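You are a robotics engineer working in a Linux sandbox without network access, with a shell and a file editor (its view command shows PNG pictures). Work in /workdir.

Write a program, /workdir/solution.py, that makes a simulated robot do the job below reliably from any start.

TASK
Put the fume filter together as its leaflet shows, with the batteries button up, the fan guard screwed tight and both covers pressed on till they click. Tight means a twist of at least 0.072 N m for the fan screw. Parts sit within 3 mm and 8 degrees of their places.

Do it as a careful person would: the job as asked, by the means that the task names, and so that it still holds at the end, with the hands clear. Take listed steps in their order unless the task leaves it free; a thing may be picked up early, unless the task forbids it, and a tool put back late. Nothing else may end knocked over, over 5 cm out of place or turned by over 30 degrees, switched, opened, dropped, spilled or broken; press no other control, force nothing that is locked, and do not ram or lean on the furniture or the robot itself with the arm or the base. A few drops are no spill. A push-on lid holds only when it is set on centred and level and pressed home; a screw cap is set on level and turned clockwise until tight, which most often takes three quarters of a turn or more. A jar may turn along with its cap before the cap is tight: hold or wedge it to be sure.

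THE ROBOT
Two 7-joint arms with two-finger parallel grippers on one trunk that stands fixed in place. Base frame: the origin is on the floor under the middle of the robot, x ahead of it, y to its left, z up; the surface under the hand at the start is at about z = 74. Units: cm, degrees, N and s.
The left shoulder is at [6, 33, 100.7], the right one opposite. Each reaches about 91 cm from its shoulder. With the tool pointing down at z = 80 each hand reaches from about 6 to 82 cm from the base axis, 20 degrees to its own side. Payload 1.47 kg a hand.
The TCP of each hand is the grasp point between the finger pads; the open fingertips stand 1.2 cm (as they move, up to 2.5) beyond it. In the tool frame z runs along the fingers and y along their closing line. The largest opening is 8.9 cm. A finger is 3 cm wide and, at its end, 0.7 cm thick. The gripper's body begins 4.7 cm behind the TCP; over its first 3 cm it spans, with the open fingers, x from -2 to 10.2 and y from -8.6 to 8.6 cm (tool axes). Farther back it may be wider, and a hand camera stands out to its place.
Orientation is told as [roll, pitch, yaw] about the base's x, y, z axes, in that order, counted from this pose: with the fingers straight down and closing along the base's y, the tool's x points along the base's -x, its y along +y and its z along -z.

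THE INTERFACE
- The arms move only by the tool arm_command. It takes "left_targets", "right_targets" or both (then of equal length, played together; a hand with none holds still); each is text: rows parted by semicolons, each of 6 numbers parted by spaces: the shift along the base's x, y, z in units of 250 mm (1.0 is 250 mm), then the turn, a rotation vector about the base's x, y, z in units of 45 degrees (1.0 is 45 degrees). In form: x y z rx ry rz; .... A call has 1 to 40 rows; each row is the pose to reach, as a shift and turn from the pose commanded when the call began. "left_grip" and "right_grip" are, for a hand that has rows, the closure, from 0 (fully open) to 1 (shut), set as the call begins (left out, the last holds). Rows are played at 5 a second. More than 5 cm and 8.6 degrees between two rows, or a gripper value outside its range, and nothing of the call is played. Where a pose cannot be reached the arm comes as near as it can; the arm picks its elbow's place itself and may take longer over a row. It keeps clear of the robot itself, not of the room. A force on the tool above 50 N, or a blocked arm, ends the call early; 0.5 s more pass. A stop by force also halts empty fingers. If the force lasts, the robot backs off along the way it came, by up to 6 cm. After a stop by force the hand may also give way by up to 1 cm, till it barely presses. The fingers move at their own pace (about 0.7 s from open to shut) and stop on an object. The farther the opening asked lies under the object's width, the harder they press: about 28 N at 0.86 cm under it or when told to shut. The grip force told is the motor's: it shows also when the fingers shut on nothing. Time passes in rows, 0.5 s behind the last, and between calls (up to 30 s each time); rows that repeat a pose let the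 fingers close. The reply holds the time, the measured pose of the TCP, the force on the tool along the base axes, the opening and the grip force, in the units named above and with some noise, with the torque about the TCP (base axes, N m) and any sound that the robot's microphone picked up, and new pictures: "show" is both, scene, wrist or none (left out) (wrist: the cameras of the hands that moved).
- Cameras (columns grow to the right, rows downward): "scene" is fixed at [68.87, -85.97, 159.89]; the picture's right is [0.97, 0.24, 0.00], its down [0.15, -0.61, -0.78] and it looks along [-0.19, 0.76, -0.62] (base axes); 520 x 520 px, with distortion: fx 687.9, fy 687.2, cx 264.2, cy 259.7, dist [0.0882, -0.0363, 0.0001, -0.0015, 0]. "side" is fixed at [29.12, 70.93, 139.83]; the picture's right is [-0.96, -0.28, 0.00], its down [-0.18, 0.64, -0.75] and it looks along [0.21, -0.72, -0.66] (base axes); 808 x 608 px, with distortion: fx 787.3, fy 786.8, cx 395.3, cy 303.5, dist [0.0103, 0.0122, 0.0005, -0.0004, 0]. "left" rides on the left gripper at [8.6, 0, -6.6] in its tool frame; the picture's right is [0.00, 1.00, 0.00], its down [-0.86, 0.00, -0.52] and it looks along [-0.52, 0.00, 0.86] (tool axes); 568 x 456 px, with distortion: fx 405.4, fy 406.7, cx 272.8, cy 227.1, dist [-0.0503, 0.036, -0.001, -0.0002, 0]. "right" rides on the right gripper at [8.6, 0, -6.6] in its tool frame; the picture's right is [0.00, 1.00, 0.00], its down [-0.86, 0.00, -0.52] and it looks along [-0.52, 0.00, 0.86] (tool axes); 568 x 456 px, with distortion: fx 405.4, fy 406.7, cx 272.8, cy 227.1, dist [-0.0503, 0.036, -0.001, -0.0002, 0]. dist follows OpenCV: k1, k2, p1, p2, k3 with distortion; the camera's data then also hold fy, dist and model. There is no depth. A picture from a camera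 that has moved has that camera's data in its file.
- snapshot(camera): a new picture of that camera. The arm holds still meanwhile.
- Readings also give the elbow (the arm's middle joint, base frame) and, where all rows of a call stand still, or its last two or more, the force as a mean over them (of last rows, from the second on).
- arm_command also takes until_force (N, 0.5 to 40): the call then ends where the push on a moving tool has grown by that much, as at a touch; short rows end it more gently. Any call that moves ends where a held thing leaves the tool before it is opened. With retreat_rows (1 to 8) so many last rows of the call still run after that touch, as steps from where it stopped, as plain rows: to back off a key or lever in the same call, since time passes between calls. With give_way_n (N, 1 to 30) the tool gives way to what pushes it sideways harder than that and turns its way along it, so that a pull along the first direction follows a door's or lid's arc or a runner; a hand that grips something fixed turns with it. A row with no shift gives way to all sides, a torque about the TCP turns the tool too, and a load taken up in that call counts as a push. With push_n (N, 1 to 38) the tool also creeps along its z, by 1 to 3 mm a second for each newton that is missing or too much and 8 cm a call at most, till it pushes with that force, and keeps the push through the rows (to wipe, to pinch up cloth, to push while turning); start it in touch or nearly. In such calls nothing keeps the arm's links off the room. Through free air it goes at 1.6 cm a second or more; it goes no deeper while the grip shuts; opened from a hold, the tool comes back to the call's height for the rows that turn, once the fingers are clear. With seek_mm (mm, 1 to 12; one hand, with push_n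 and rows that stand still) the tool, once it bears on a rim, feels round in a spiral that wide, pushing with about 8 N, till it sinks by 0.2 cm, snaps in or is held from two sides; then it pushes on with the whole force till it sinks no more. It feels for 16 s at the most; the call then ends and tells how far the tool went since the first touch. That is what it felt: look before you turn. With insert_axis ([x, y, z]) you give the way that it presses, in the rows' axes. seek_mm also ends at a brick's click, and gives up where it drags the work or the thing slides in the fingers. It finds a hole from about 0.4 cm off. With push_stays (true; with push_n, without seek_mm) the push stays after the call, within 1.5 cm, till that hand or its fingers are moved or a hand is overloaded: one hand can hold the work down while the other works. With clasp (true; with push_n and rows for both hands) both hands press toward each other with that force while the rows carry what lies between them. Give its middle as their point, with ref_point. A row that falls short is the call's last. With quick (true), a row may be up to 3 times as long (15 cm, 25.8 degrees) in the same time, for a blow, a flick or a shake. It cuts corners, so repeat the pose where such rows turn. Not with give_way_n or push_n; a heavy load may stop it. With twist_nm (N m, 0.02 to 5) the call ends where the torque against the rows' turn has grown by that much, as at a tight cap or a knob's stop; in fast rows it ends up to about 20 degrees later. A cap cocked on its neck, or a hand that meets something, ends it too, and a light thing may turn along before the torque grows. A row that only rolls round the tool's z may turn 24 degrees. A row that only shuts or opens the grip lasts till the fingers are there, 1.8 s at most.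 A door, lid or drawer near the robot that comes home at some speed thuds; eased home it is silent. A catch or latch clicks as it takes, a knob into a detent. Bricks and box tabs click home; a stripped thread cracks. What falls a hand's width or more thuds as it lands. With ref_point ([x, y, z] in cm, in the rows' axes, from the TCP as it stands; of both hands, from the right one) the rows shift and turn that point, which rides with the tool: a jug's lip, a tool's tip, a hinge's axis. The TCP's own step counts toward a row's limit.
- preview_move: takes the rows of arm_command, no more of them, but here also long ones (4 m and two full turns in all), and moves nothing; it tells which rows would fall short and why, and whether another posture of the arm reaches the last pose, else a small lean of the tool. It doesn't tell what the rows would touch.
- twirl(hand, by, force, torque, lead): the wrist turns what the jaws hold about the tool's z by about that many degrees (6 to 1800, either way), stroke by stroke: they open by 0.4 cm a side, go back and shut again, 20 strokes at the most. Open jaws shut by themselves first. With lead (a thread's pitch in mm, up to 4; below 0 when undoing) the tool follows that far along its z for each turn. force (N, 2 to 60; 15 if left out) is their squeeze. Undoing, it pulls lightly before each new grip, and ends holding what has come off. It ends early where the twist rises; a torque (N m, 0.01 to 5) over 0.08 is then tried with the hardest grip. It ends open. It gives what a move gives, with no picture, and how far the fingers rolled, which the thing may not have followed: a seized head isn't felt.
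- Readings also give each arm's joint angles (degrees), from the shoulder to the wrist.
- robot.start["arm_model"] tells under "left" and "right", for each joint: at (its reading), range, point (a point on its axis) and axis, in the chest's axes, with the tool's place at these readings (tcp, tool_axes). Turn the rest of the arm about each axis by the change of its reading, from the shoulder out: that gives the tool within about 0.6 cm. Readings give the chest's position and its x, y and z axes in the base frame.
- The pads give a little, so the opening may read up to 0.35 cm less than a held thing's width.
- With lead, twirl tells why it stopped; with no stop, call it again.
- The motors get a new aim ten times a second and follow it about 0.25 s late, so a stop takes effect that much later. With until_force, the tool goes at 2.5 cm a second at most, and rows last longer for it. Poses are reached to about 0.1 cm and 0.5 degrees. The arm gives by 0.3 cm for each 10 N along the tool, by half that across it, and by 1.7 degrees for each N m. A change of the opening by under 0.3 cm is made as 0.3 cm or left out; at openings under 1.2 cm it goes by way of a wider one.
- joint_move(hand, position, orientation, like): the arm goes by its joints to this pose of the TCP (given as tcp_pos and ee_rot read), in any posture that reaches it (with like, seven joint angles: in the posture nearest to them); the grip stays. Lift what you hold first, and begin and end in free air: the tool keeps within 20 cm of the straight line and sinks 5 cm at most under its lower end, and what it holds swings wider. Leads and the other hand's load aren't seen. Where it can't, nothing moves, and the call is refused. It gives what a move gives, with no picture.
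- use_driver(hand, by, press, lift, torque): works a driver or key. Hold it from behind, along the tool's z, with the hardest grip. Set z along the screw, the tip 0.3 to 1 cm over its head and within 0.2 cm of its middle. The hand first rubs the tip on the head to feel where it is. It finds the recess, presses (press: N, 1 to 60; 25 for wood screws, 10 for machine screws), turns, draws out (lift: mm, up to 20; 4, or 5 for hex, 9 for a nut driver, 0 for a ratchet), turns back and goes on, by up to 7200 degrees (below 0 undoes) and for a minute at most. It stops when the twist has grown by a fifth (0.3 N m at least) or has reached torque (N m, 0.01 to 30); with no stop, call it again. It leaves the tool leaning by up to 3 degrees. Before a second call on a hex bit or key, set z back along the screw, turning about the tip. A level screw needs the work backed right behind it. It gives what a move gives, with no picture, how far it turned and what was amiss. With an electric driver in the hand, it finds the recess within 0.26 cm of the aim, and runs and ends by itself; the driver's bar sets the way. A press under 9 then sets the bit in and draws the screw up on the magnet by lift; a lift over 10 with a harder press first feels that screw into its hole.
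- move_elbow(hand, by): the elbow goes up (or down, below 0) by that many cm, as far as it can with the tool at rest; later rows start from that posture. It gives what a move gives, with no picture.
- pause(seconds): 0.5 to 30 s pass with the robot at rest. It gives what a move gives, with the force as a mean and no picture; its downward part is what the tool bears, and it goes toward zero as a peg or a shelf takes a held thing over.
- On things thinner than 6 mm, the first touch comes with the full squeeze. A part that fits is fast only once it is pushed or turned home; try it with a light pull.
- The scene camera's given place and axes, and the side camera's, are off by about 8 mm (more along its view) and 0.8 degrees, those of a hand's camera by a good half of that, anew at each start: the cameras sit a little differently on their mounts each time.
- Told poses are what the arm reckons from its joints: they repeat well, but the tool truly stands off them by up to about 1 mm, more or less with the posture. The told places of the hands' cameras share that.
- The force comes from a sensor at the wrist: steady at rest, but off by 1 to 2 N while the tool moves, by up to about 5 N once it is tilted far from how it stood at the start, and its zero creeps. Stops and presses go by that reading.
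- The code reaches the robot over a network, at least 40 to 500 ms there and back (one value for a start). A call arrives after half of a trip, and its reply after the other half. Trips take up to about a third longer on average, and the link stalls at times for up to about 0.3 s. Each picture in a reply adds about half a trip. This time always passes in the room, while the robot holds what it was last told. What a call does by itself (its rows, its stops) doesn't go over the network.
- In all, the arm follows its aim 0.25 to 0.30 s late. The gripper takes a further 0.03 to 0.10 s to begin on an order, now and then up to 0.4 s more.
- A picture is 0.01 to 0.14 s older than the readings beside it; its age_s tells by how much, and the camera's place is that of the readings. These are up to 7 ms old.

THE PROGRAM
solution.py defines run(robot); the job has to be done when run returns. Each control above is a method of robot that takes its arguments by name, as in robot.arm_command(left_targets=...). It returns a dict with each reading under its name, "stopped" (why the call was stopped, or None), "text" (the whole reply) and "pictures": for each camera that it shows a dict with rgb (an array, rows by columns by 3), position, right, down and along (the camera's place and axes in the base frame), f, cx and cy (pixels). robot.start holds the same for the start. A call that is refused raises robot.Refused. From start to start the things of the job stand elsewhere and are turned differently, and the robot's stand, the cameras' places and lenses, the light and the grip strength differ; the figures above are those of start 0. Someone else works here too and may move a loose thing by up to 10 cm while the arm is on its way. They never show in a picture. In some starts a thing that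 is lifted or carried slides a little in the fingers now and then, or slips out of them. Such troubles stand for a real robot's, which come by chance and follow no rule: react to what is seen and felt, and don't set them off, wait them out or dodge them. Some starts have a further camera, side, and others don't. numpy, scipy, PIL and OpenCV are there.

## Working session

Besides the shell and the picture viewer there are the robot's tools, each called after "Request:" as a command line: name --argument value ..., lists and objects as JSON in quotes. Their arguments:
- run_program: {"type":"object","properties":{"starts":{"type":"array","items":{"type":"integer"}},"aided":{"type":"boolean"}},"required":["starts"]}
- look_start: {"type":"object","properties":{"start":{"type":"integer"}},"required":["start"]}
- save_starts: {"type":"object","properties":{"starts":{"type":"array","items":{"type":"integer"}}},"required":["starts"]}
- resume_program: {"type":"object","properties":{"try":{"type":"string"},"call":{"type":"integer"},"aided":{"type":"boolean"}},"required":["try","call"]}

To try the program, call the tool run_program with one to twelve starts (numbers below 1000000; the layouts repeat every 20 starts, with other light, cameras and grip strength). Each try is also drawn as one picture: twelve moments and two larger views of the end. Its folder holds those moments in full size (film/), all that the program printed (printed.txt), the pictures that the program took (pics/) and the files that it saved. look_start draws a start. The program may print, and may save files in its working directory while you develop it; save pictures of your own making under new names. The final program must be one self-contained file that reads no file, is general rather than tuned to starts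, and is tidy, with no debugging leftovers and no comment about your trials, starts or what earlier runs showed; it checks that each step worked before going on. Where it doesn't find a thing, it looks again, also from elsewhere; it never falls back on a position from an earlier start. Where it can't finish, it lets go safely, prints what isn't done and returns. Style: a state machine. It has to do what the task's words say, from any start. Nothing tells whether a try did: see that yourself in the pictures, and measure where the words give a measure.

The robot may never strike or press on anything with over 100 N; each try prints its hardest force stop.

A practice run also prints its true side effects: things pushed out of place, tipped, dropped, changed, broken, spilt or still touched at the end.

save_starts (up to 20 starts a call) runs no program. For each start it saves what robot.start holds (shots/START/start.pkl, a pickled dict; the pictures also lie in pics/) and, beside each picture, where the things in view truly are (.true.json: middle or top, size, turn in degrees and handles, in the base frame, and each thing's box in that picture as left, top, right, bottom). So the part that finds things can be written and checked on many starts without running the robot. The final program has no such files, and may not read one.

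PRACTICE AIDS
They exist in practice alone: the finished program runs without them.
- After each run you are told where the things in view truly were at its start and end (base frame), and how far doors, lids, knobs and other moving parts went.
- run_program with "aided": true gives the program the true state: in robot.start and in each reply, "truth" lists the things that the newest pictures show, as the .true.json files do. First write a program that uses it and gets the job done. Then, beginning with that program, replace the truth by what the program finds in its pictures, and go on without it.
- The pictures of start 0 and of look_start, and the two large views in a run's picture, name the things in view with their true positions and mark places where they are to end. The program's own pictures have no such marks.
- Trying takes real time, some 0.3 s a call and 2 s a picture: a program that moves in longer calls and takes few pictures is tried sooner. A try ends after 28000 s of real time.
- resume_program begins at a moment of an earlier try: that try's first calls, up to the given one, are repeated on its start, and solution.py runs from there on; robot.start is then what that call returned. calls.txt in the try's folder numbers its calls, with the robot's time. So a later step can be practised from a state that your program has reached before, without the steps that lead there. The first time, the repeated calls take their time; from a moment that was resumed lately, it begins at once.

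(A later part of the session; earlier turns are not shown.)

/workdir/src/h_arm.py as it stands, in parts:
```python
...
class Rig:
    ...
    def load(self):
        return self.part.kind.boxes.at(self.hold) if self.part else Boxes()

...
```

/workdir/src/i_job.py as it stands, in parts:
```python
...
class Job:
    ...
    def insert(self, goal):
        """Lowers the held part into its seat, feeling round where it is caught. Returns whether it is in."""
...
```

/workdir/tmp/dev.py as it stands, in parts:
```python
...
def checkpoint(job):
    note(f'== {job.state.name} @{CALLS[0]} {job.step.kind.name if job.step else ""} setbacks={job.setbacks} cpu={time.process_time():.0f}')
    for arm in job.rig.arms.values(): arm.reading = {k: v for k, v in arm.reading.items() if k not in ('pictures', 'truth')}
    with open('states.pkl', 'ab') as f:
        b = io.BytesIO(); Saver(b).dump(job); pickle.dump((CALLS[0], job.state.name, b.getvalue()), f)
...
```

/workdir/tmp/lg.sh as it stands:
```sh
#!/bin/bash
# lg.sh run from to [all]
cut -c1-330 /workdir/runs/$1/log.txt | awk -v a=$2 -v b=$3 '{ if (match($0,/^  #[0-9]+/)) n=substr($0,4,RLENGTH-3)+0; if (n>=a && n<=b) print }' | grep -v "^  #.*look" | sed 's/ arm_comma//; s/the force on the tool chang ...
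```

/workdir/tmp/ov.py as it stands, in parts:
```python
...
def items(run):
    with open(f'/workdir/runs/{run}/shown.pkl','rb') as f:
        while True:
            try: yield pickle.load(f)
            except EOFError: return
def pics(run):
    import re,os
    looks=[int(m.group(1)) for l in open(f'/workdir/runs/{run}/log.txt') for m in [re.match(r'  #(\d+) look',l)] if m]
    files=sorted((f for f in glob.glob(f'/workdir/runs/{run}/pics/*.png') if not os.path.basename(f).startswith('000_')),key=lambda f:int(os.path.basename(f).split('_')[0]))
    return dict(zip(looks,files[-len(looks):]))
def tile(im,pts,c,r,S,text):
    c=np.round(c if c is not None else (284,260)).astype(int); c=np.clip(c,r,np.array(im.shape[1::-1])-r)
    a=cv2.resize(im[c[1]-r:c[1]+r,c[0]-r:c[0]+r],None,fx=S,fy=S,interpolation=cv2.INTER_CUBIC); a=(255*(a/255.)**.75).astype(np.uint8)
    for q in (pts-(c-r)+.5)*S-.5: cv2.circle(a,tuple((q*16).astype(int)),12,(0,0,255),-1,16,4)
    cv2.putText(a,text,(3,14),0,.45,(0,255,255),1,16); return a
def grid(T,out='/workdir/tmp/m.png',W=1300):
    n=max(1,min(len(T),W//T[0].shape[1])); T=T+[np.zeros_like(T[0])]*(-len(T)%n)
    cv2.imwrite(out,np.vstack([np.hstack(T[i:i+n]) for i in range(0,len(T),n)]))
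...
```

```bash
cd /workdir && grep -E "^==|TROUBLE|^END" runs/022_start9/log.txt | awk '{printf "%s | ", $0} END {print ""}' | sed 's/== //g; s/setbacks=/sb/g' | cut -c1-6000; echo; grep -c "look" runs/022_start9/log.txt; cat runs/022_start9/printed.txt; tail -3 runs/022_start9/calls.txt; ls runs/022_start9 runs/022_start9/film
```

```text
CALIBRATE @0 battery sb0 cpu=0 | SURVEY @31 battery sb0 cpu=6 | PLAN @141 battery sb0 cpu=177 | TAKE @141 battery sb0 cpu=179 | FIT @150 battery sb0 cpu=179 | CHECK @159 battery sb0 cpu=179 | PLAN @160 battery sb0 cpu=179 | TAKE @160 battery sb0 cpu=180 | FIT @169 battery sb0 cpu=180 | CHECK @178 battery sb0 cpu=180 | PLAN @179 yellow filter sb0 cpu=180 | TAKE @179 yellow filter sb0 cpu=180 | FIT @187 yellow filter sb0 cpu=180 | CHECK @196 yellow filter sb0 cpu=180 | PLAN @197 carbon cartridge sb0 cpu=181 | TAKE @197 carbon cartridge sb0 cpu=181 | FIT @205 carbon cartridge sb0 cpu=181 | CHECK @214 carbon cartridge sb0 cpu=181 | PLAN @215 carbon cartridge sb0 cpu=181 | TAKE @215 carbon cartridge sb0 cpu=181 | FIT @224 carbon cartridge sb0 cpu=181 | CHECK @237 carbon cartridge sb0 cpu=182 | PLAN @238 fan sb0 cpu=182 | TAKE @238 fan sb0 cpu=182 | FIT @247 fan sb0 cpu=182 | CHECK @260 fan sb0 cpu=182 | PLAN @261 fan guard sb0 cpu=182 | TAKE @261 fan guard sb0 cpu=183 | FIT @270 fan guard sb0 cpu=183 | CHECK @279 fan guard sb0 cpu=183 | PLAN @280 screw sb0 cpu=183 | TAKE @280 screw sb0 cpu=183 | FIT @292 screw sb0 cpu=184 | TROUBLE the part has slid too far in the fingers | RECOVER @305 screw sb1 cpu=184 | SET_DOWN @306 screw sb1 cpu=185 | PLAN @322 screw sb1.5 cpu=186 | TAKE @322 screw sb1.5 cpu=187 | FIT @333 screw sb1.5 cpu=187 | CHECK @345 screw sb1.5 cpu=187 | TROUBLE the part is not in its seat | RECOVER @346 screw sb2.5 cpu=187 |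 LOCATE @346 screw sb2.5 cpu=187 | PLAN @354 screw sb0 cpu=188 | TAKE @354 screw sb0 cpu=190 | SET_DOWN @366 screw sb0 cpu=191 | PLAN @382 screw sb0.5 cpu=192 | TAKE @382 screw sb0.5 cpu=193 | FIT @393 screw sb0.5 cpu=193 | CHECK @405 screw sb0.5 cpu=193 | PLAN @406 screwdriver sb0 cpu=193 | SURVEY @406 screwdriver sb0 cpu=193 | PLAN @443 screwdriver sb0 cpu=198 | TAKE @443 screwdriver sb0 cpu=198 | DRIVE @452 screwdriver sb0 cpu=198 | FIT @476 screwdriver sb0 cpu=199 | CHECK @485 screwdriver sb0 cpu=199 | TROUBLE the part is not in its seat | RECOVER @486 screwdriver sb1 cpu=199 | LOCATE @486 screwdriver sb1 cpu=199 | SURVEY @510 screwdriver sb1 cpu=270 | TROUBLE the part is not found | RECOVER @578 screwdriver sb2 cpu=432 | PLAN @578 screwdriver sb2 cpu=432 | SURVEY @578 screwdriver sb2 cpu=432 | TROUBLE the part is not found | RECOVER @645 screwdriver sb3 cpu=539 | PLAN @645 screwdriver sb3 cpu=539 | SURVEY @645 screwdriver sb3 cpu=539 | PLAN @681 screwdriver sb3 cpu=544 | TAKE @681 screwdriver sb3 cpu=544 | FIT @689 screwdriver sb3 cpu=544 | CHECK @698 screwdriver sb3 cpu=545 | PLAN @699 blue cover sb0 cpu=545 | TAKE @699 blue cover sb0 cpu=545 | FIT @708 blue cover sb0 cpu=545 | CHECK @721 blue cover sb0 cpu=545 | PLAN @722 green cover sb0 cpu=545 | TAKE @722 green cover sb0 cpu=546 | SET_DOWN @731 green cover sb0 cpu=547 | PLAN @747 green cover sb0.5 cpu=548 | TAKE @747 green cover sb0.5 cpu=548 | FIT @756 green cover sb0.5 cpu=548 | CHECK @769 green cover sb0.5 cpu=548 | PLAN @770  sb0 cpu=548 | FINISH @770  sb0 cpu=548 | END cpu=548 | 

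271
fit, screw: the part has slid too far in the fingers
check, screw: the part is not in its seat
check, screwdriver: the part is not in its seat
survey, screwdriver: the part is not found
survey, screwdriver: the part is not found
The fume filter is put together.
769 2115.0 s arm_command
770 2115.4 s snapshot
771 2120.2 s arm_command
runs/022_start9:
calls.txt
film
film.png
log.txt
pics
printed.txt
shown.pkl
solution.py
states.pkl

runs/022_start9/film:
00_0s.png
01_45s.png
02_91s.png
03_181s.png
04_319s.png
05_465s.png
06_574s.png
07_807s.png
08_1165s.png
09_1511s.png
10_1817s.png
11_2120s.png
```

```bash
cd /workdir && python3 - <<'E'
import json,glob
for st in (0,):
    for f in sorted(glob.glob(f'shots/{st}/pics/*scene.true.json')):
        d=json.load(open(f))
        for t in d['things']:
            print({k:v for k,v in t.items() if k!='box'})
E
```

```text
{'name': 'green battery', 'centre': [44.2, -1.2, 77.5], 'size': [1.8, 1.8, 5.2], 'yaw': -69.0, 'tilt': 0, 'foot_top_z': [74.9, 80.1]}
{'name': 'green battery', 'centre': [44.0, 34.9, 77.5], 'size': [1.8, 1.8, 5.2], 'yaw': 62.0, 'tilt': 0, 'foot_top_z': [74.9, 80.1]}
{'name': 'yellow dust filter', 'centre': [50.5, 34.0, 77.5], 'size': [1.0, 4.6, 5.2], 'yaw': -90.0, 'tilt': 0, 'foot_top_z': [74.9, 80.1]}
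{'name': 'carbon cartridge', 'centre': [64.4, 24.1, 77.5], 'size': [1.6, 4.6, 5.2], 'yaw': 36.0, 'tilt': 0, 'foot_top_z': [74.9, 80.1]}
{'name': 'carbon cartridge', 'centre': [56.8, 28.6, 77.5], 'size': [1.6, 4.6, 5.2], 'yaw': 92.0, 'tilt': 0, 'foot_top_z': [74.9, 80.1]}
{'name': 'filter fan', 'centre': [44.7, 8.3, 75.6], 'size': [5.0, 6.8, 1.4], 'yaw': 59.0, 'tilt': 0, 'foot_top_z': [74.9, 76.3]}
{'name': 'fan guard', 'centre': [54.6, -18.8, 75.3], 'size': [5.6, 7.4, 0.9], 'yaw': -33.0, 'tilt': 0, 'foot_top_z': [74.9, 75.8]}
{'name': 'fan screw', 'centre': [39.8, -14.3, 75.2], 'size': [0.9, 0.9, 2.6], 'yaw': 149.0, 'tilt': 83, 'foot_top_z': [74.5, 75.9]}
{'name': 'fan screw', 'centre': [63.5, -1.5, 75.2], 'size': [0.9, 0.9, 2.6], 'yaw': -1.0, 'tilt': 83, 'foot_top_z': [74.5, 75.9]}
{'name': 'green battery cover', 'centre': [64.3, 31.6, 76.1], 'size': [3.1, 5.4, 2.4], 'yaw': 49.0, 'tilt': 0, 'foot_top_z': [74.9, 77.3]}
{'name': 'blue cartridge cover', 'centre': [56.4, 22.2, 76.1], 'size': [6.7, 5.7, 2.4], 'yaw': -67.0, 'tilt': 0, 'foot_top_z': [74.9, 77.3]}
{'name': 'stubby screwdriver', 'centre': [47.0, -18.6, 79.7], 'size': [9.5, 3.6, 3.3], 'yaw': 95.0, 'tilt': 83, 'foot_top_z': [74.8, 84.6], 'handles': [[47.0, -19.0, 82.3]]}
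{'name': 'fume filter housing', 'centre': [56.5, 7.5, 76.9], 'size': [18.4, 8.0, 4.0], 'yaw': -90.0, 'tilt': 0, 'foot_top_z': [74.9, 78.9]}
{'name': 'fume filter parts board', 'centre': [51.0, 7.5, 75.9], 'size': [66.0, 33.0, 3.9], 'yaw': -90.0, 'tilt': 0, 'foot_top_z': [74.0, 77.9]}
{'name': 'folded teal t-shirt', 'centre': [52.6, 59.1, 76.9], 'size': [28.6, 37.2, 2.0], 'yaw': -89.0, 'tilt': 0, 'foot_top_z': [76.0, 77.9]}
{'name': 'folded teal t-shirt', 'centre': [54.3, 59.6, 74.9], 'size': [28.6, 37.2, 2.0], 'yaw': -91.0, 'tilt': 0, 'foot_top_z': [73.6, 76.2]}
```

View /workdir/start0/pics/000_side.png

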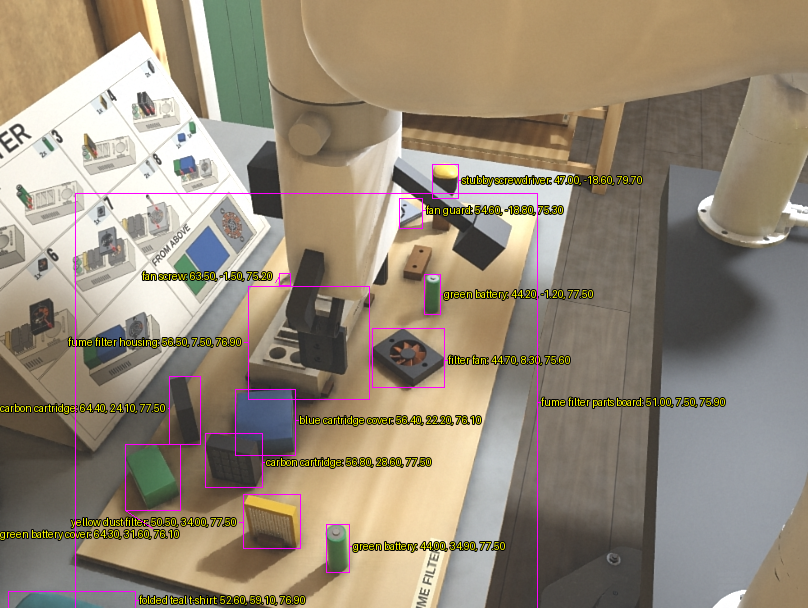

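```bash
cd /workdir && python3 - <<'E'
import json,glob
for st in range(20):
    T={}
    for f in sorted(glob.glob(f'shots/{st}/pics/*.true.json')):
        for t in json.load(open(f))['things']:
            T[(t['name'],tuple(t['centre']))]=t
    H=[t for t in T.values() if t['name']=='fume filter housing'][0]['centre']
    known=('battery','filter','carbon','fan','cover','screwdriver')
    print(st,H[:2],[(t['name'],[round(-(t['centre'][1]-H[1]),1),round(t['centre'][0]-H[0],1),round(t['centre'][2]-78.5,1)],t.get('size'),t.get('yaw')) for t in T.values() if not any(k in t['name'] for k in known)])
E
grep -E "^driver|^found" runs/022_start*/log.txt | grep driver | cut -c1-150
```

```text
0 [56.5, 7.5] [('folded teal t-shirt', [-51.6, -3.9, -1.6], [28.6, 37.2, 2.0], -89.0), ('folded teal t-shirt', [-52.1, -2.2, -3.6], [28.6, 37.2, 2.0], -91.0)]
1 [61.5, 2.5] []
2 [61.5, 2.5] []
3 [56.5, -2.5] [('folded teal t-shirt', [-51.6, -3.9, -1.6], [28.6, 37.2, 2.0], -89.0), ('folded teal t-shirt', [-52.1, -2.2, -3.6], [28.6, 37.2, 2.0], -91.0)]
4 [61.5, 7.5] [('folded teal t-shirt', [-51.6, -3.9, -1.6], [28.6, 37.2, 2.0], -89.0), ('folded teal t-shirt', [-52.1, -2.2, -3.6], [28.6, 37.2, 2.0], -91.0)]
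5 [61.5, 2.5] [('folded teal t-shirt', [-51.6, -3.9, -1.6], [28.6, 37.2, 2.0], -89.0), ('folded teal t-shirt', [-52.1, -2.2, -3.6], [28.6, 37.2, 2.0], -91.0)]
6 [61.5, 2.5] []
7 [56.5, -7.5] []
8 [51.5, -2.5] [('folded teal t-shirt', [-51.6, -3.9, -1.6], [28.6, 37.2, 2.0], -89.0)]
9 [51.5, 7.5] []
10 [56.5, -7.5] []
11 [66.5, 7.5] []
12 [51.5, -2.5] [('folded teal t-shirt', [-51.6, -3.9, -1.6], [28.6, 37.2, 2.0], -89.0)]
13 [56.5, 7.5] []
14 [61.5, 7.5] []
15 [61.5, 2.5] []
16 [46.5, -2.5] [('folded teal t-shirt', [-51.6, -3.9, -1.6], [28.6, 37.2, 2.0], -89.0)]
17 [51.5, 2.5] [('folded teal t-shirt', [-51.6, -3.8, -1.6], [28.6, 37.2, 2.0], -89.0)]
18 [61.5, 2.5] [('folded teal t-shirt', [-51.6, -3.9, -1.6], [28.6, 37.2, 2.0], -89.0), ('folded teal t-shirt', [-52.1, -2.2, -3.6], [28.6, 37.2, 2.0], -91.0)]
19 [61.5, 2.5] []
runs/022_start0/log.txt:driver [26.48 -9.58  1.15 -0.74  0.2   0.28] 0.37586150405676816
runs/022_start0/log.txt:found screwdriver [ 27.12  -5.45  -2.12 -79.05  59.81  81.81] 0.24
runs/022_start0/log.txt:found screwdriver [ 26.16   1.04  -2.09  67.7   66.52 -69.75] 0.26
runs/022_start0/log.txt:found screwdriver [  29.21   -1.63   -2.12 -123.56    3.25  127.88] 0.22
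runs/022_start13/log.txt:driver [26.54 -9.42  1.06 -0.13  0.06 14.09] 0.3851269853332843
runs/022_start13/log.txt:found screwdriver [26.64 -8.43  0.93 17.07 -2.31  4.96] 0.19
runs/022_start13/log.txt:found screwdriver [  31.53    6.61   -2.08  124.04    2.41 -128.16] 0.33
runs/022_start13/log.txt:found screwdriver [26.32  6.73 -2.   68.05 67.17 69.69] 0.26
runs/022_start4/log.txt:driver [26.58 -9.55  1.03 -0.41 -0.4  13.97] 0.417436728584458
runs/022_start4/log.txt:found screwdriver [ -26.83   -4.41   -2.07    2.58 -123.93 -128.22] 0.17
runs/022_start4/log.txt:found screwdriver [  30.41    6.49   -2.14 -123.78    2.91  128.06] 0.3
runs/022_start4/log.txt:found screwdriver [25.12  7.62 -2.04 75.48 53.94 55.86] 0.26
runs/022_start9/log.txt:driver [26.51 -9.55  1.12 -0.27 -0.66 11.66] 0.39185306777794643
runs/022_start9/log.txt:found screwdriver [-27.98 -20.59  -2.04  63.25 -74.55 -77.03] 0.17
runs/022_start9/log.txt:found screwdriver [ 32.46   5.19  -2.13  73.28  64.   -75.92] 0.3
runs/022_start9/log.txt:found screwdriver [  32.48    0.12   -2.03    8.76 -120.88 -124.98] 0.27
runs/022_start9/log.txt:driver [26.44 -9.58  1.23  0.32 -0.77 16.62] 0.610014494822931
runs/022_start9/log.txt:driver [26.26 -9.38  1.16 -1.82 -2.28  1.74] 0.4120688898621275
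runs/022_start9/log.txt:found screwdriver [ -26.16  -20.08   -2.14 -124.85    0.74  129.17] 0.28
runs/022_start9/log.txt:found screwdriver [  27.49   -9.15    0.66   26.79   -4.38 -160.16] 0.22
runs/022_start9/log.txt:found screwdriver [-39.     6.42  -3.1  -71.22  65.65  73.59] 0.22
runs/022_start9/log.txt:driver [26.32 -9.4   1.14 -2.12 -2.48 -0.41] 0.4245110026289245
runs/022_start9/log.txt:found screwdriver [ -43.84   23.35   -3.12  114.63   19.35 -118.64] 0.27
runs/022_start9/log.txt:found screwdriver [-23.35 -21.29  -2.13  -0.06  87.95  -0.07] 0.22
runs/022_start9/log.txt:found screwdriver [  0.25 -27.    -3.     2.22  87.93  -2.43] 0.19
runs/022_start9/log.txt:driver [26.18 -9.43  1.2  -2.17 -0.79 18.85] 0.4876667181003993
```

```bash
cd /workdir && grep -nE "^(sight|hold|seated)" runs/022_start9/log.txt | tail -32 | cut -c1-140; python3 tmp/ov.py 150 1.4 022_start9:443-490:sight,hold,seat 022_start9:681-700:sight,hold,seat
```

```text
487:hold screw [-0.12  0.01  0.18  0.54 -8.3  -0.14] 0.48 0.86 50
506:seated? [ 0.    0.08  0.16 -0.15 -0.01 -0.  ] 0.33
518:seated? [ 0.1  -0.03 -0.02  0.25 -0.14 -0.01] 0.42
526:sight [ 0.07  0.    0.   -0.   -0.    3.75] 0.88
529:sight [-0.05 -0.13  0.    0.    0.    0.  ] 0.85
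540:hold screw [-0.1  -0.03 -0.   -0.62  0.03  3.02] 0.63 0.7 56
562:sight [-0.02  0.12  0.   -0.    0.    1.  ] 0.95
565:sight [ 0.06 -0.15 -0.   -0.   -0.   -1.  ] 0.97
576:hold screw [-0.08 -0.01 -0.01  4.09 -9.55 -1.81] 0.67 0.85 32
595:seated? [-0.    0.04 -0.08 -0.05 -0.04  0.  ] 0.46
647:sight [-0.02  0.09  0.18 -0.23  0.17 -5.71] 0.48
650:sight [ 0.02 -0.   -0.09 -0.2   0.02 -0.87] 0.43
658:hold screwdriver [-0.01 -0.   -0.    0.05  0.09 -0.01] 0.58 0.58 103
674:hold screwdriver [-0.02  0.01  0.   -0.01 -0.04 -0.01] 0.5 0.54 103
691:hold screwdriver [-0.04 -0.01  0.01  0.06 -0.25 -0.01] 0.5 0.51 103
703:seated? [-0.26  0.12  0.03 -2.   -2.27  1.08] 0.33
715:seated? [-0.23  0.17 -0.05 -1.15 -2.16  2.29] 0.33
947:sight [ 0.02 -0.1   0.01 -1.37 -0.49 -6.66] 0.52
950:sight [ 0.01 -0.01 -0.03  0.04 -0.07 -2.  ] 0.47
958:hold screwdriver [-0.08  0.   -0.   -0.02 -0.14  0.01] 0.48 0.51 108
970:seated? [ 0.07  0.05 -0.02 -0.29 -0.83 -0.31] 0.46
978:sight [ 0.04  0.01 -0.   -0.01 -0.01  0.16] 0.9
981:sight [-0.   -0.02 -0.02  0.04  0.06  0.04] 0.71
989:hold blue cover [ 0.02 -0.01  0.01 -0.04 -0.    0.02] 0.6 0.66 86
1008:seated? [ 0.02  0.01 -0.04  0.05  0.14  0.12] 0.7
1016:sight [ 0.09 -0.   -0.01  0.01 -0.02 -0.36] 0.64
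1019:sight [-0.04 -0.03 -0.01 -0.01  0.02  0.45] 0.49
1027:hold green cover [-0.05 -0.    0.    0.01 -0.61  0.01] 0.85 0.94 64
1050:sight [ 0.03 -0.04  0.01 -0.03  0.01  0.07] 0.79
1053:sight [-0.01  0.01  0.04  0.02  0.01 -0.21] 0.62
1061:hold green cover [-0.13 -0.    0.03 -0.03 -0.97  0.01] 0.6 0.72 62
1080:seated? [-0.13  0.   -0.06 -0.23  0.41 -0.24] 0.69
```

View /workdir/tmp/m.png

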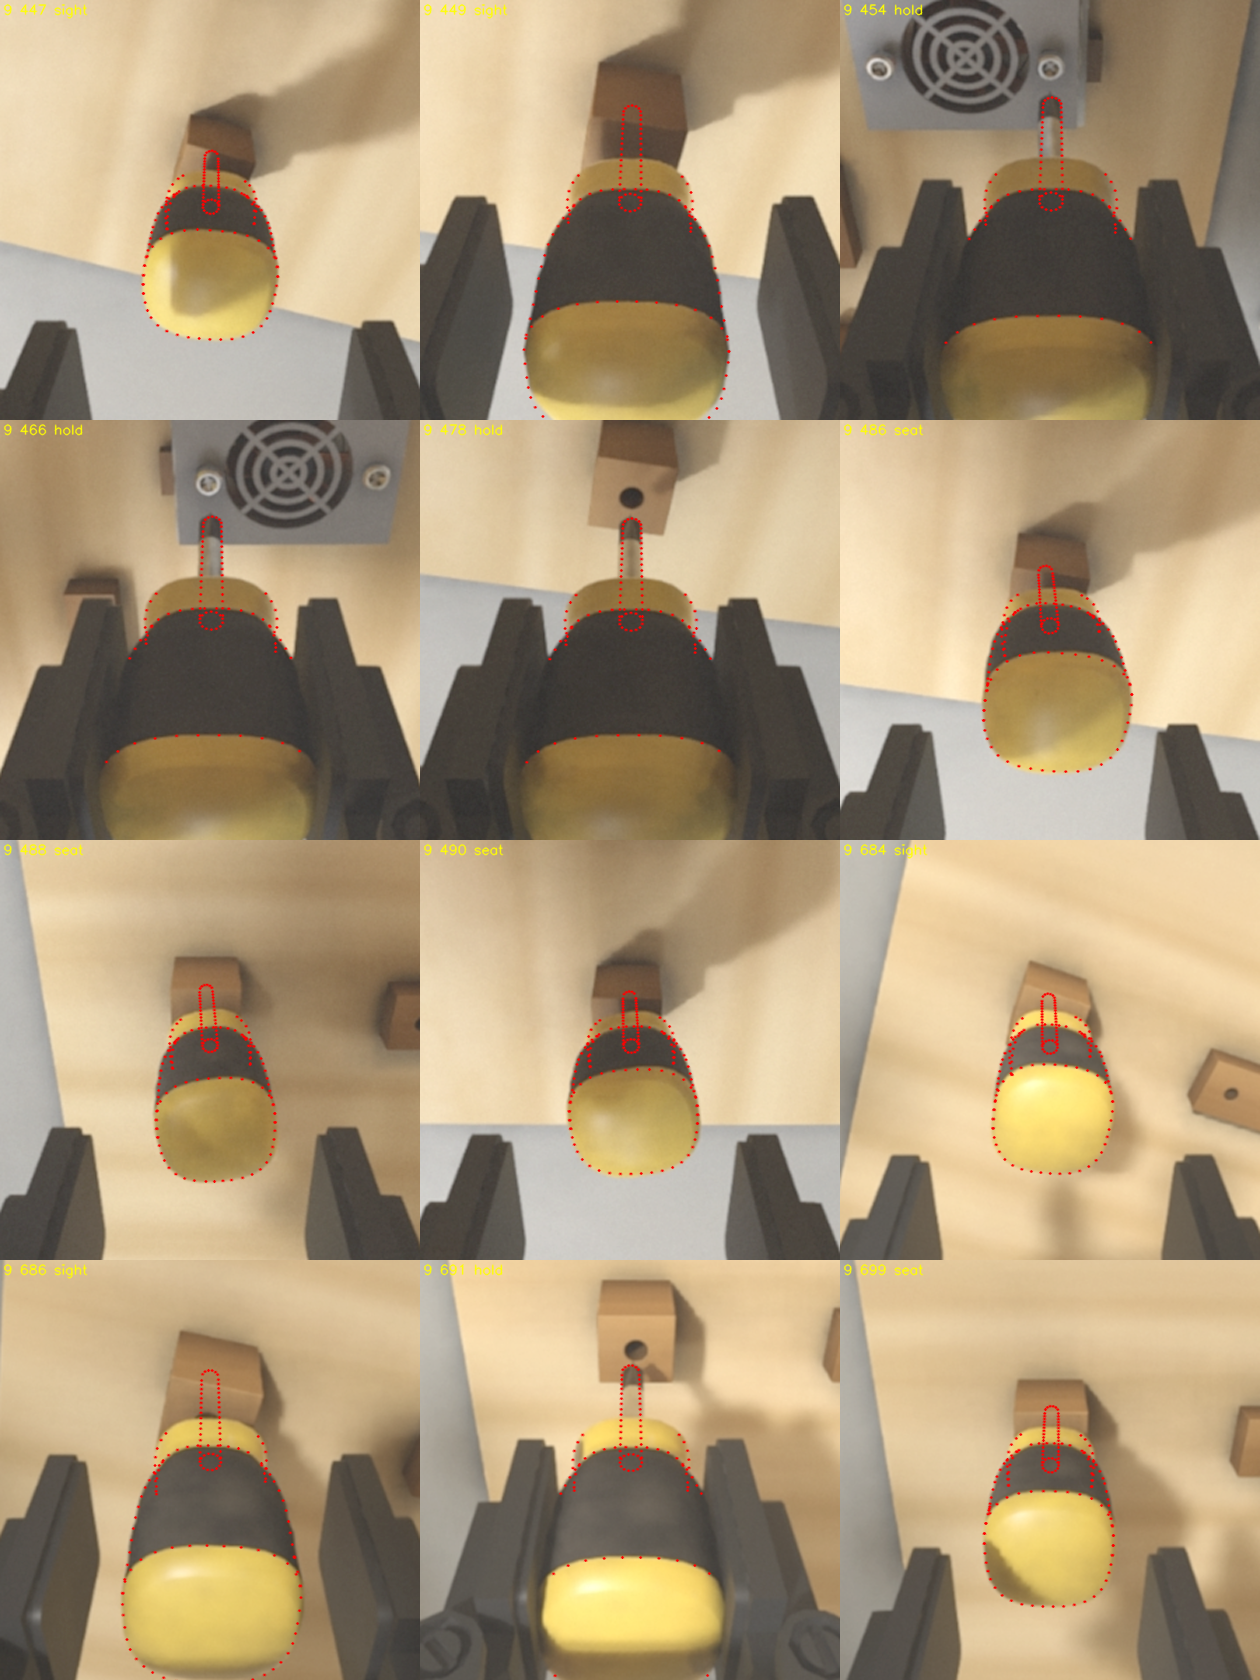

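```bash
cd /workdir && tmp/lg.sh 022_start9 280 406 | cut -c1-230; python3 tmp/ov.py 60 3.5 022_start9:292-406:hold,seat,raw
```

```text
seated? [0.04 -0.03 -0.08 -0.33 0.14 0.27] 0.72
== PLAN @280 screw setbacks=0 cpu=183
plan screw left FIT tilt 28 w 0.9 2.7 cost 1.16 [8.15 -17.23 -3.22 19.76 82.24 -22.07] [5.5 2.7 2.3 0. 0. -90. ]
== TAKE @280 screw setbacks=0 cpu=183
 #282 t=672.9 l n=1 {'grip': 0.696} p=[27.83, 49.9, 104.94] r=[0.0, -0.1, 59.9] f=[-0.6, 0.4, -0.5] w=2.73 
sight [0. 0.1 0. 0. -0. 2. ] 0.75
 #285 t=685.6 l n=9 {'uf': 4} p=[33.11, -2.73, 78.04] r=[-0.1, 56.1, -114.9] f=[-0.6, 0.0, -1.4] w=2.73 
sight [0.02 -0.04 -0. -0. 0. -3.75] 0.86
 #289 t=690.1 l n=4 {'uf': 2} p=[33.07, -2.72, 77.52] r=[0.0, 55.6, -118.7] f=[-0.4, -0.1, -0.7] w=2.73 row 4 TOUCH 
 #290 t=691.5 l n=2 {'uf': 2} p=[33.08, -2.71, 77.52] r=[0.0, 55.6, -118.8] f=[-0.5, 0.3, -0.9] w=2.73 row 2 TOUCH 
at take [-0.06 0.01 0.03 -0.11 -0.41 0.08]
 #291 t=692.7 l n=1 {'grip': 1.0} p=[33.07, -2.72, 77.53] r=[0.0, 55.6, -118.7] f=[-0.8, -0.1, -0.7] w=0.89 
== FIT @292 screw setbacks=0 cpu=184
hold screw [0.01 -0.03 0.11 2.56 3.49 -1.56] 0.56 0.75 32
housing [-0.05 0.1 -0. 0. -0. -0.3 ]
guard [-0.05 -0.05 0. 0.25 0.08 0.88] 0.71 122
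aimed [0.07 0. 1.03 0.24 -0.05 0.01]
 #298 t=704.2 l n=3 {'uf': 3} p=[56.44, 1.93, 84.11] r=[3.1, -31.6, 178.1] f=[-0.9, 0.2, 0.3] w=0.89 row 3 TOUCH 
 #299 t=705.5 l n=3 {'uf': 3} p=[56.43, 1.93, 84.11] r=[3.5, -31.6, 177.7] f=[-0.8, -0.1, -0.1] w=0.89 row 2 TOUCH 
lowered 0.86
 #301 t=724.1 l n=1 {'push_n': 3, 'seek_mm': 2.5} p=[55.26, 2.19, 83.81] r=[3.6, -32.5, 177.3] f=[-1.1, -0.2, -0.1] w=0.89 row 1 it sank and bears again, or is held from two sides {'the left tool went since the first touch': [-1.1
sought [-1.15 0.24 0.59 -0.06 0.76 -0.58] it sank and bears again, or is held from two sides; the commanded pose is now the measured one
 #302 t=725.3 l n=2 {'uf': 3} p=[55.28, 2.2, 83.78] r=[3.6, -32.4, 177.3] f=[-0.9, 0.3, -0.4] w=0.89 row 2 TOUCH 
 #303 t=726.6 l n=2 {'uf': 3} p=[55.3, 2.2, 83.76] r=[3.6, -32.4, 177.3] f=[-0.9, -0.3, -0.2] w=0.89 row 2 TOUCH 
lowered 0.54
hold screw [0.36 -0.02 0.46 -1.11 9.92 0.94] 0.53 0.74 30
housing [-0.01 0. -0. 0. -0. -0. ]
guard [-0.05 0.26 -0.03 0. 0.03 0.19] 0.95 183
TROUBLE the part has slid too far in the fingers
== RECOVER @305 screw setbacks=1 cpu=184
== SET_DOWN @306 screw setbacks=1 cpu=185
hold screw [-0.56 -0.01 0.39 1.32 -13.14 -0.62] 0.31 0.57 30
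 #309 t=737.6 l n=2 {'uf': 3} p=[37.89, 4.99, 79.13] r=[1.2, 55.6, -122.0] f=[-0.4, 0.1, -1.8] w=0.89 
 #310 t=739.2 l n=3 {'uf': 2} p=[37.89, 5.01, 78.32] r=[1.2, 55.5, -121.9] f=[-0.6, 0.3, -1.3] w=0.89 row 3 TOUCH 
 #311 t=740.5 l n=1 {'uf': 2} p=[37.89, 5.0, 78.11] r=[1.2, 55.5, -121.9] f=[-0.6, 0.1, -1.0] w=0.89 row 1 TOUCH 
 #312 t=741.7 l n=1 {'grip': 0.798} p=[37.89, 4.99, 78.13] r=[1.2, 55.5, -122.0] f=[-0.5, 0.1, -1.2] w=1.76 
inspect screw (([0.76, -12.31, -3.23, 24.55, 81.31, -27.39]), (0.75))
== PLAN @322 screw setbacks=1.5 cpu=186
plan screw left FIT tilt 28 w 0.9 2.7 cost 0.97 [0.76 -12.31 -3.23 24.55 81.31 -27.39] [5.5 2.7 2.3 0. 0. -90. ]
== TAKE @322 screw setbacks=1.5 cpu=187
 #323 t=769.0 l n=1 {'grip': 0.696} p=[38.9, 7.49, 84.84] r=[0.2, 9.7, 179.6] f=[-0.1, 1.0, -0.5] w=2.67 
sight [-0.03 0.01 -0. 0. 0. 0. ] 0.94
 #326 t=777.3 l n=9 {'uf': 4} p=[37.93, 4.89, 78.11] r=[-0.5, 55.8, -124.5] f=[-0.6, 0.5, -1.5] w=2.67 
sight [-0.04 0.01 0. 0. 0. 0. ] 0.81
 #330 t=781.9 l n=4 {'uf': 2} p=[37.78, 4.8, 77.51] r=[-0.5, 55.8, -124.0] f=[-0.9, 0.3, -0.4] w=2.67 row 4 TOUCH 
 #331 t=783.1 l n=2 {'uf': 2} p=[37.8, 4.83, 77.51] r=[-0.1, 55.8, -123.6] f=[-0.4, 0.2, -0.6] w=2.67 row 2 TOUCH 
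at take [-0.1 0.03 -0.01 0.27 -0.22 -0.11]
 #332 t=784.3 l n=1 {'grip': 1.0} p=[37.79, 4.8, 77.52] r=[-0.1, 55.8, -123.6] f=[-0.4, -0.3, -1.0] w=0.89 
== FIT @333 screw setbacks=1.5 cpu=187
hold screw [-0.12 0.01 0.18 0.54 -8.3 -0.14] 0.48 0.86 50
housing [0.02 -0.02 0. -0. 0. 0.08]
guard [-0.02 0.23 -0.01 -0.08 0.04 0.05] 0.96 112
aimed [-0.01 -0.04 1.02 -0.23 0.2 -0.13]
 #339 t=796.0 l n=3 {'uf': 3} p=[55.91, 1.93, 84.53] r=[0.8, -20.0, 179.6] f=[-0.8, 0.0, 0.5] w=0.89 row 3 TOUCH 
 #340 t=797.4 l n=3 {'uf': 3} p=[55.9, 1.94, 84.53] r=[0.8, -20.0, 179.6] f=[-1.0, 0.2, 0.0] w=0.89 row 2 TOUCH 
lowered 0.79
 #342 t=803.6 l n=1 {'push_n': 3, 'seek_mm': 2.5} p=[55.46, 1.85, 83.3] r=[0.3, -19.5, 179.7] f=[-0.2, 0.1, 0.6] w=0.89 row 1 it sank and bears again, or is held from two sides {'the left tool went since the first touch': [-0.41, 
sought [-0.41 -0.09 -0.46 0.23 -0.3 -0.2 ] it sank and bears again, or is held from two sides; the commanded pose is now the measured one
 #343 t=804.6 l n=1 {'uf': 3} p=[55.42, 1.87, 83.49] r=[0.4, -19.6, 179.7] f=[-0.9, 0.4, -0.3] w=0.89 
lowered -0.26
 #344 t=805.9 l n=1 {'grip': 0.798} p=[55.44, 1.86, 83.5] r=[0.4, -19.6, 179.7] f=[-0.7, 0.2, -0.2] w=1.76 
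== CHECK @345 screw setbacks=1.5 cpu=187
seated? [0. 0.08 0.16 -0.15 -0.01 -0. ] 0.33
TROUBLE the part is not in its seat
== RECOVER @346 screw setbacks=2.5 cpu=187
== LOCATE @346 screw setbacks=2.5 cpu=187
seated? [0.1 -0.03 -0.02 0.25 -0.14 -0.01] 0.42
== PLAN @354 screw setbacks=0 cpu=188
plan screw right SET_DOWN tilt 84 w 0.9 1.8 cost 3.53 [15.39 -5.07 -3.23 -111.36 17.05 123.54] [0. -12. -3.24 -0. 84. 0. ]
== TAKE @354 screw setbacks=0 cpu=190
 #356 t=834.8 r n=1 {'grip': 0.798} p=[28.0, -49.95, 104.92] r=[-0.3, -0.1, -60.4] f=[0.2, 0.0, 0.2] w=1.76 
sight [0.07 0. 0. -0. -0. 3.75] 0.88
 #359 t=846.7 r n=7 {'uf': 4} p=[46.99, -5.68, 77.84] r=[-0.4, -0.3, 75.9] f=[0.6, -0.1, 0.2] w=1.76 
sight [-0.05 -0.13 0. 0. 0. 0. ] 0.85
 #363 t=851.0 r n=4 {'uf': 2} p=[47.04, -5.73, 77.46] r=[0.1, 0.2, 76.4] f=[0.4, -0.1, 0.1] w=1.76 row 4 TOUCH 
 #364 t=852.3 r n=3 {'uf': 2} p=[47.06, -5.74, 77.45] r=[0.0, 0.0, 76.4] f=[0.4, -0.3, 0.8] w=1.76 row 2 TOUCH 
at take [-0.02 0.01 0. -0. -0. 0. ]
 #365 t=853.7 r n=1 {'grip': 1.0} p=[47.05, -5.75, 77.45] r=[0.0, -0.1, 76.4] f=[0.4, 0.0, 0.2] w=0.89 
== SET_DOWN @366 screw setbacks=0 cpu=191
hold screw [-0.1 -0.03 -0. -0.62 0.03 3.02] 0.63 0.7 56
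 #369 t=863.9 r n=1 {'uf': 3} p=[39.67, 5.23, 78.31] r=[-0.4, -0.2, -87.1] f=[0.4, 0.0, 0.1] w=0.89 
 #370 t=865.6 r n=3 {'uf': 2} p=[39.7, 5.25, 77.45] r=[-0.4, -0.2, -87.1] f=[0.3, -0.2, 0.5] w=0.89 row 3 TOUCH 
 #371 t=866.9 r n=1 {'uf': 2} p=[39.71, 5.27, 77.45] r=[-0.5, -0.2, -87.1] f=[0.1, -0.2, 0.8] w=0.89 row 1 TOUCH 
 #372 t=868.2 r n=1 {'grip': 0.798} p=[39.7, 5.29, 77.48] r=[-0.4, -0.2, -87.1] f=[0.0, 0.2, 0.9] w=1.76 
inspect screw (([-0.01, -11.88, -3.23, 0.1 , 83.95, -0.26]), (0.76))
== PLAN @382 screw setbacks=0.5 cpu=192
plan screw right FIT tilt 28 w 0.9 2.7 cost 1.21 [-0.01 -11.88 -3.23 0.1 83.95 -0.26] [5.5 -2.7 2.3 0. -0. 90. ]
== TAKE @382 screw setbacks=0.5 cpu=193
 #383 t=889.8 r n=1 {'grip': 0.696} p=[39.08, 7.44, 85.05] r=[-0.4, 10.0, -179.9] f=[0.5, 0.0, 0.3] w=2.67 
sight [-0.02 0.12 0. -0. 0. 1. ] 0.95
 #386 t=899.0 r n=9 {'uf': 4} p=[39.72, 5.37, 78.08] r=[-0.2, 55.9, -89.6] f=[0.5, -0.1, 0.1] w=2.67 
sight [0.06 -0.15 -0. -0. -0. -1. ] 0.97
 #390 t=903.6 r n=4 {'uf': 2} p=[39.76, 5.2, 77.59] r=[0.1, 56.1, -90.2] f=[0.6, -0.1, 0.4] w=2.67 row 4 TOUCH 
 #391 t=905.0 r n=2 {'uf': 2} p=[39.74, 5.19, 77.59] r=[0.1, 56.1, -90.1] f=[0.6, -0.6, 0.6] w=2.67 row 2 TOUCH 
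at take [-0.06 0.01 -0.03 0.02 0.1 -0.09]
 #392 t=906.4 r n=1 {'grip': 1.0} p=[39.72, 5.21, 77.6] r=[0.1, 56.1, -90.6] f=[0.3, 0.1, 0.0] w=0.92 
== FIT @393 screw setbacks=0.5 cpu=193
hold screw [-0.08 -0.01 -0.01 4.09 -9.55 -1.81] 0.67 0.85 32
housing [0.03 0. 0. -0. 0. 0.15]
guard [-0.03 -0.03 0.03 -0.01 0.08 -0.79] 0.75 124
aimed [-0.06 -0.02 1.01 0.04 -0.23 0.26]
 #399 t=918.0 r n=3 {'uf': 3} p=[47.03, 1.81, 84.49] r=[4.8, -18.6, -1.2] f=[0.4, -0.1, 0.9] w=0.92 row 2 TOUCH 
 #400 t=919.2 r n=3 {'uf': 3} p=[47.06, 1.82, 84.49] r=[4.7, -18.6, -1.3] f=[0.3, -0.3, 0.5] w=0.92 row 2 TOUCH 
lowered 0.81
 #402 t=933.0 r n=1 {'push_n': 3, 'seek_mm': 2.5} p=[47.56, 1.95, 82.93] r=[3.8, -17.4, -0.9] f=[-0.3, -0.7, 0.2] w=0.92 row 1 it sank and bears again, or is held from two sides {'the right tool went since the first touch': [0.55,
sought [0.47 0.06 -0.79 -0.89 0.99 0.16] it sank and bears again, or is held from two sides; the commanded pose is now the measured one
 #403 t=934.1 r n=1 {'uf': 3} p=[47.62, 1.94, 83.43] r=[3.9, -17.4, -0.9] f=[0.3, 0.2, 0.0] w=0.92 
lowered -0.29
 #404 t=935.3 r n=1 {'grip': 0.798} p=[47.62, 1.97, 83.45] r=[3.9, -17.4, -0.9] f=[0.3, 0.1, 0.1] w=1.76 
== CHECK @405 screw setbacks=0.5 cpu=193
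seated? [-0. 0.04 -0.08 -0.05 -0.04 0. ] 0.46
== PLAN @406 screwdriver setbacks=0 cpu=193
== SURVEY @406 screwdriver setbacks=0 cpu=193
```

View /workdir/tmp/m.png

```text
read_image /workdir/tmp/m.png failed: ret.returncode=1, ret.stderr=b'convert: the picture is 1260x4200 pixels; each side may be at most 4096\n'
```

```bash
cd /workdir && python3 - <<'E'
import sys; sys.path.insert(0,'tmp')
from ov import *
run='022_start9'; P=pics(run); T=[]
C={n:(pts,c) for n,label,pts,c,*_ in items(run) if label=='hold'}
last=None
for n in (294,300,305,335,341,395,401):
    if n not in P: print('no',n,[k for k in P if abs(k-n)<3]); continue
    pts,c=C.get(n,(np.zeros((0,2)),last)); last=c
    T.append(tile(cv2.imread(P[n]),pts,c,70,3,f'{n}'))
grid(T)
E
```

```text
(no output)
```

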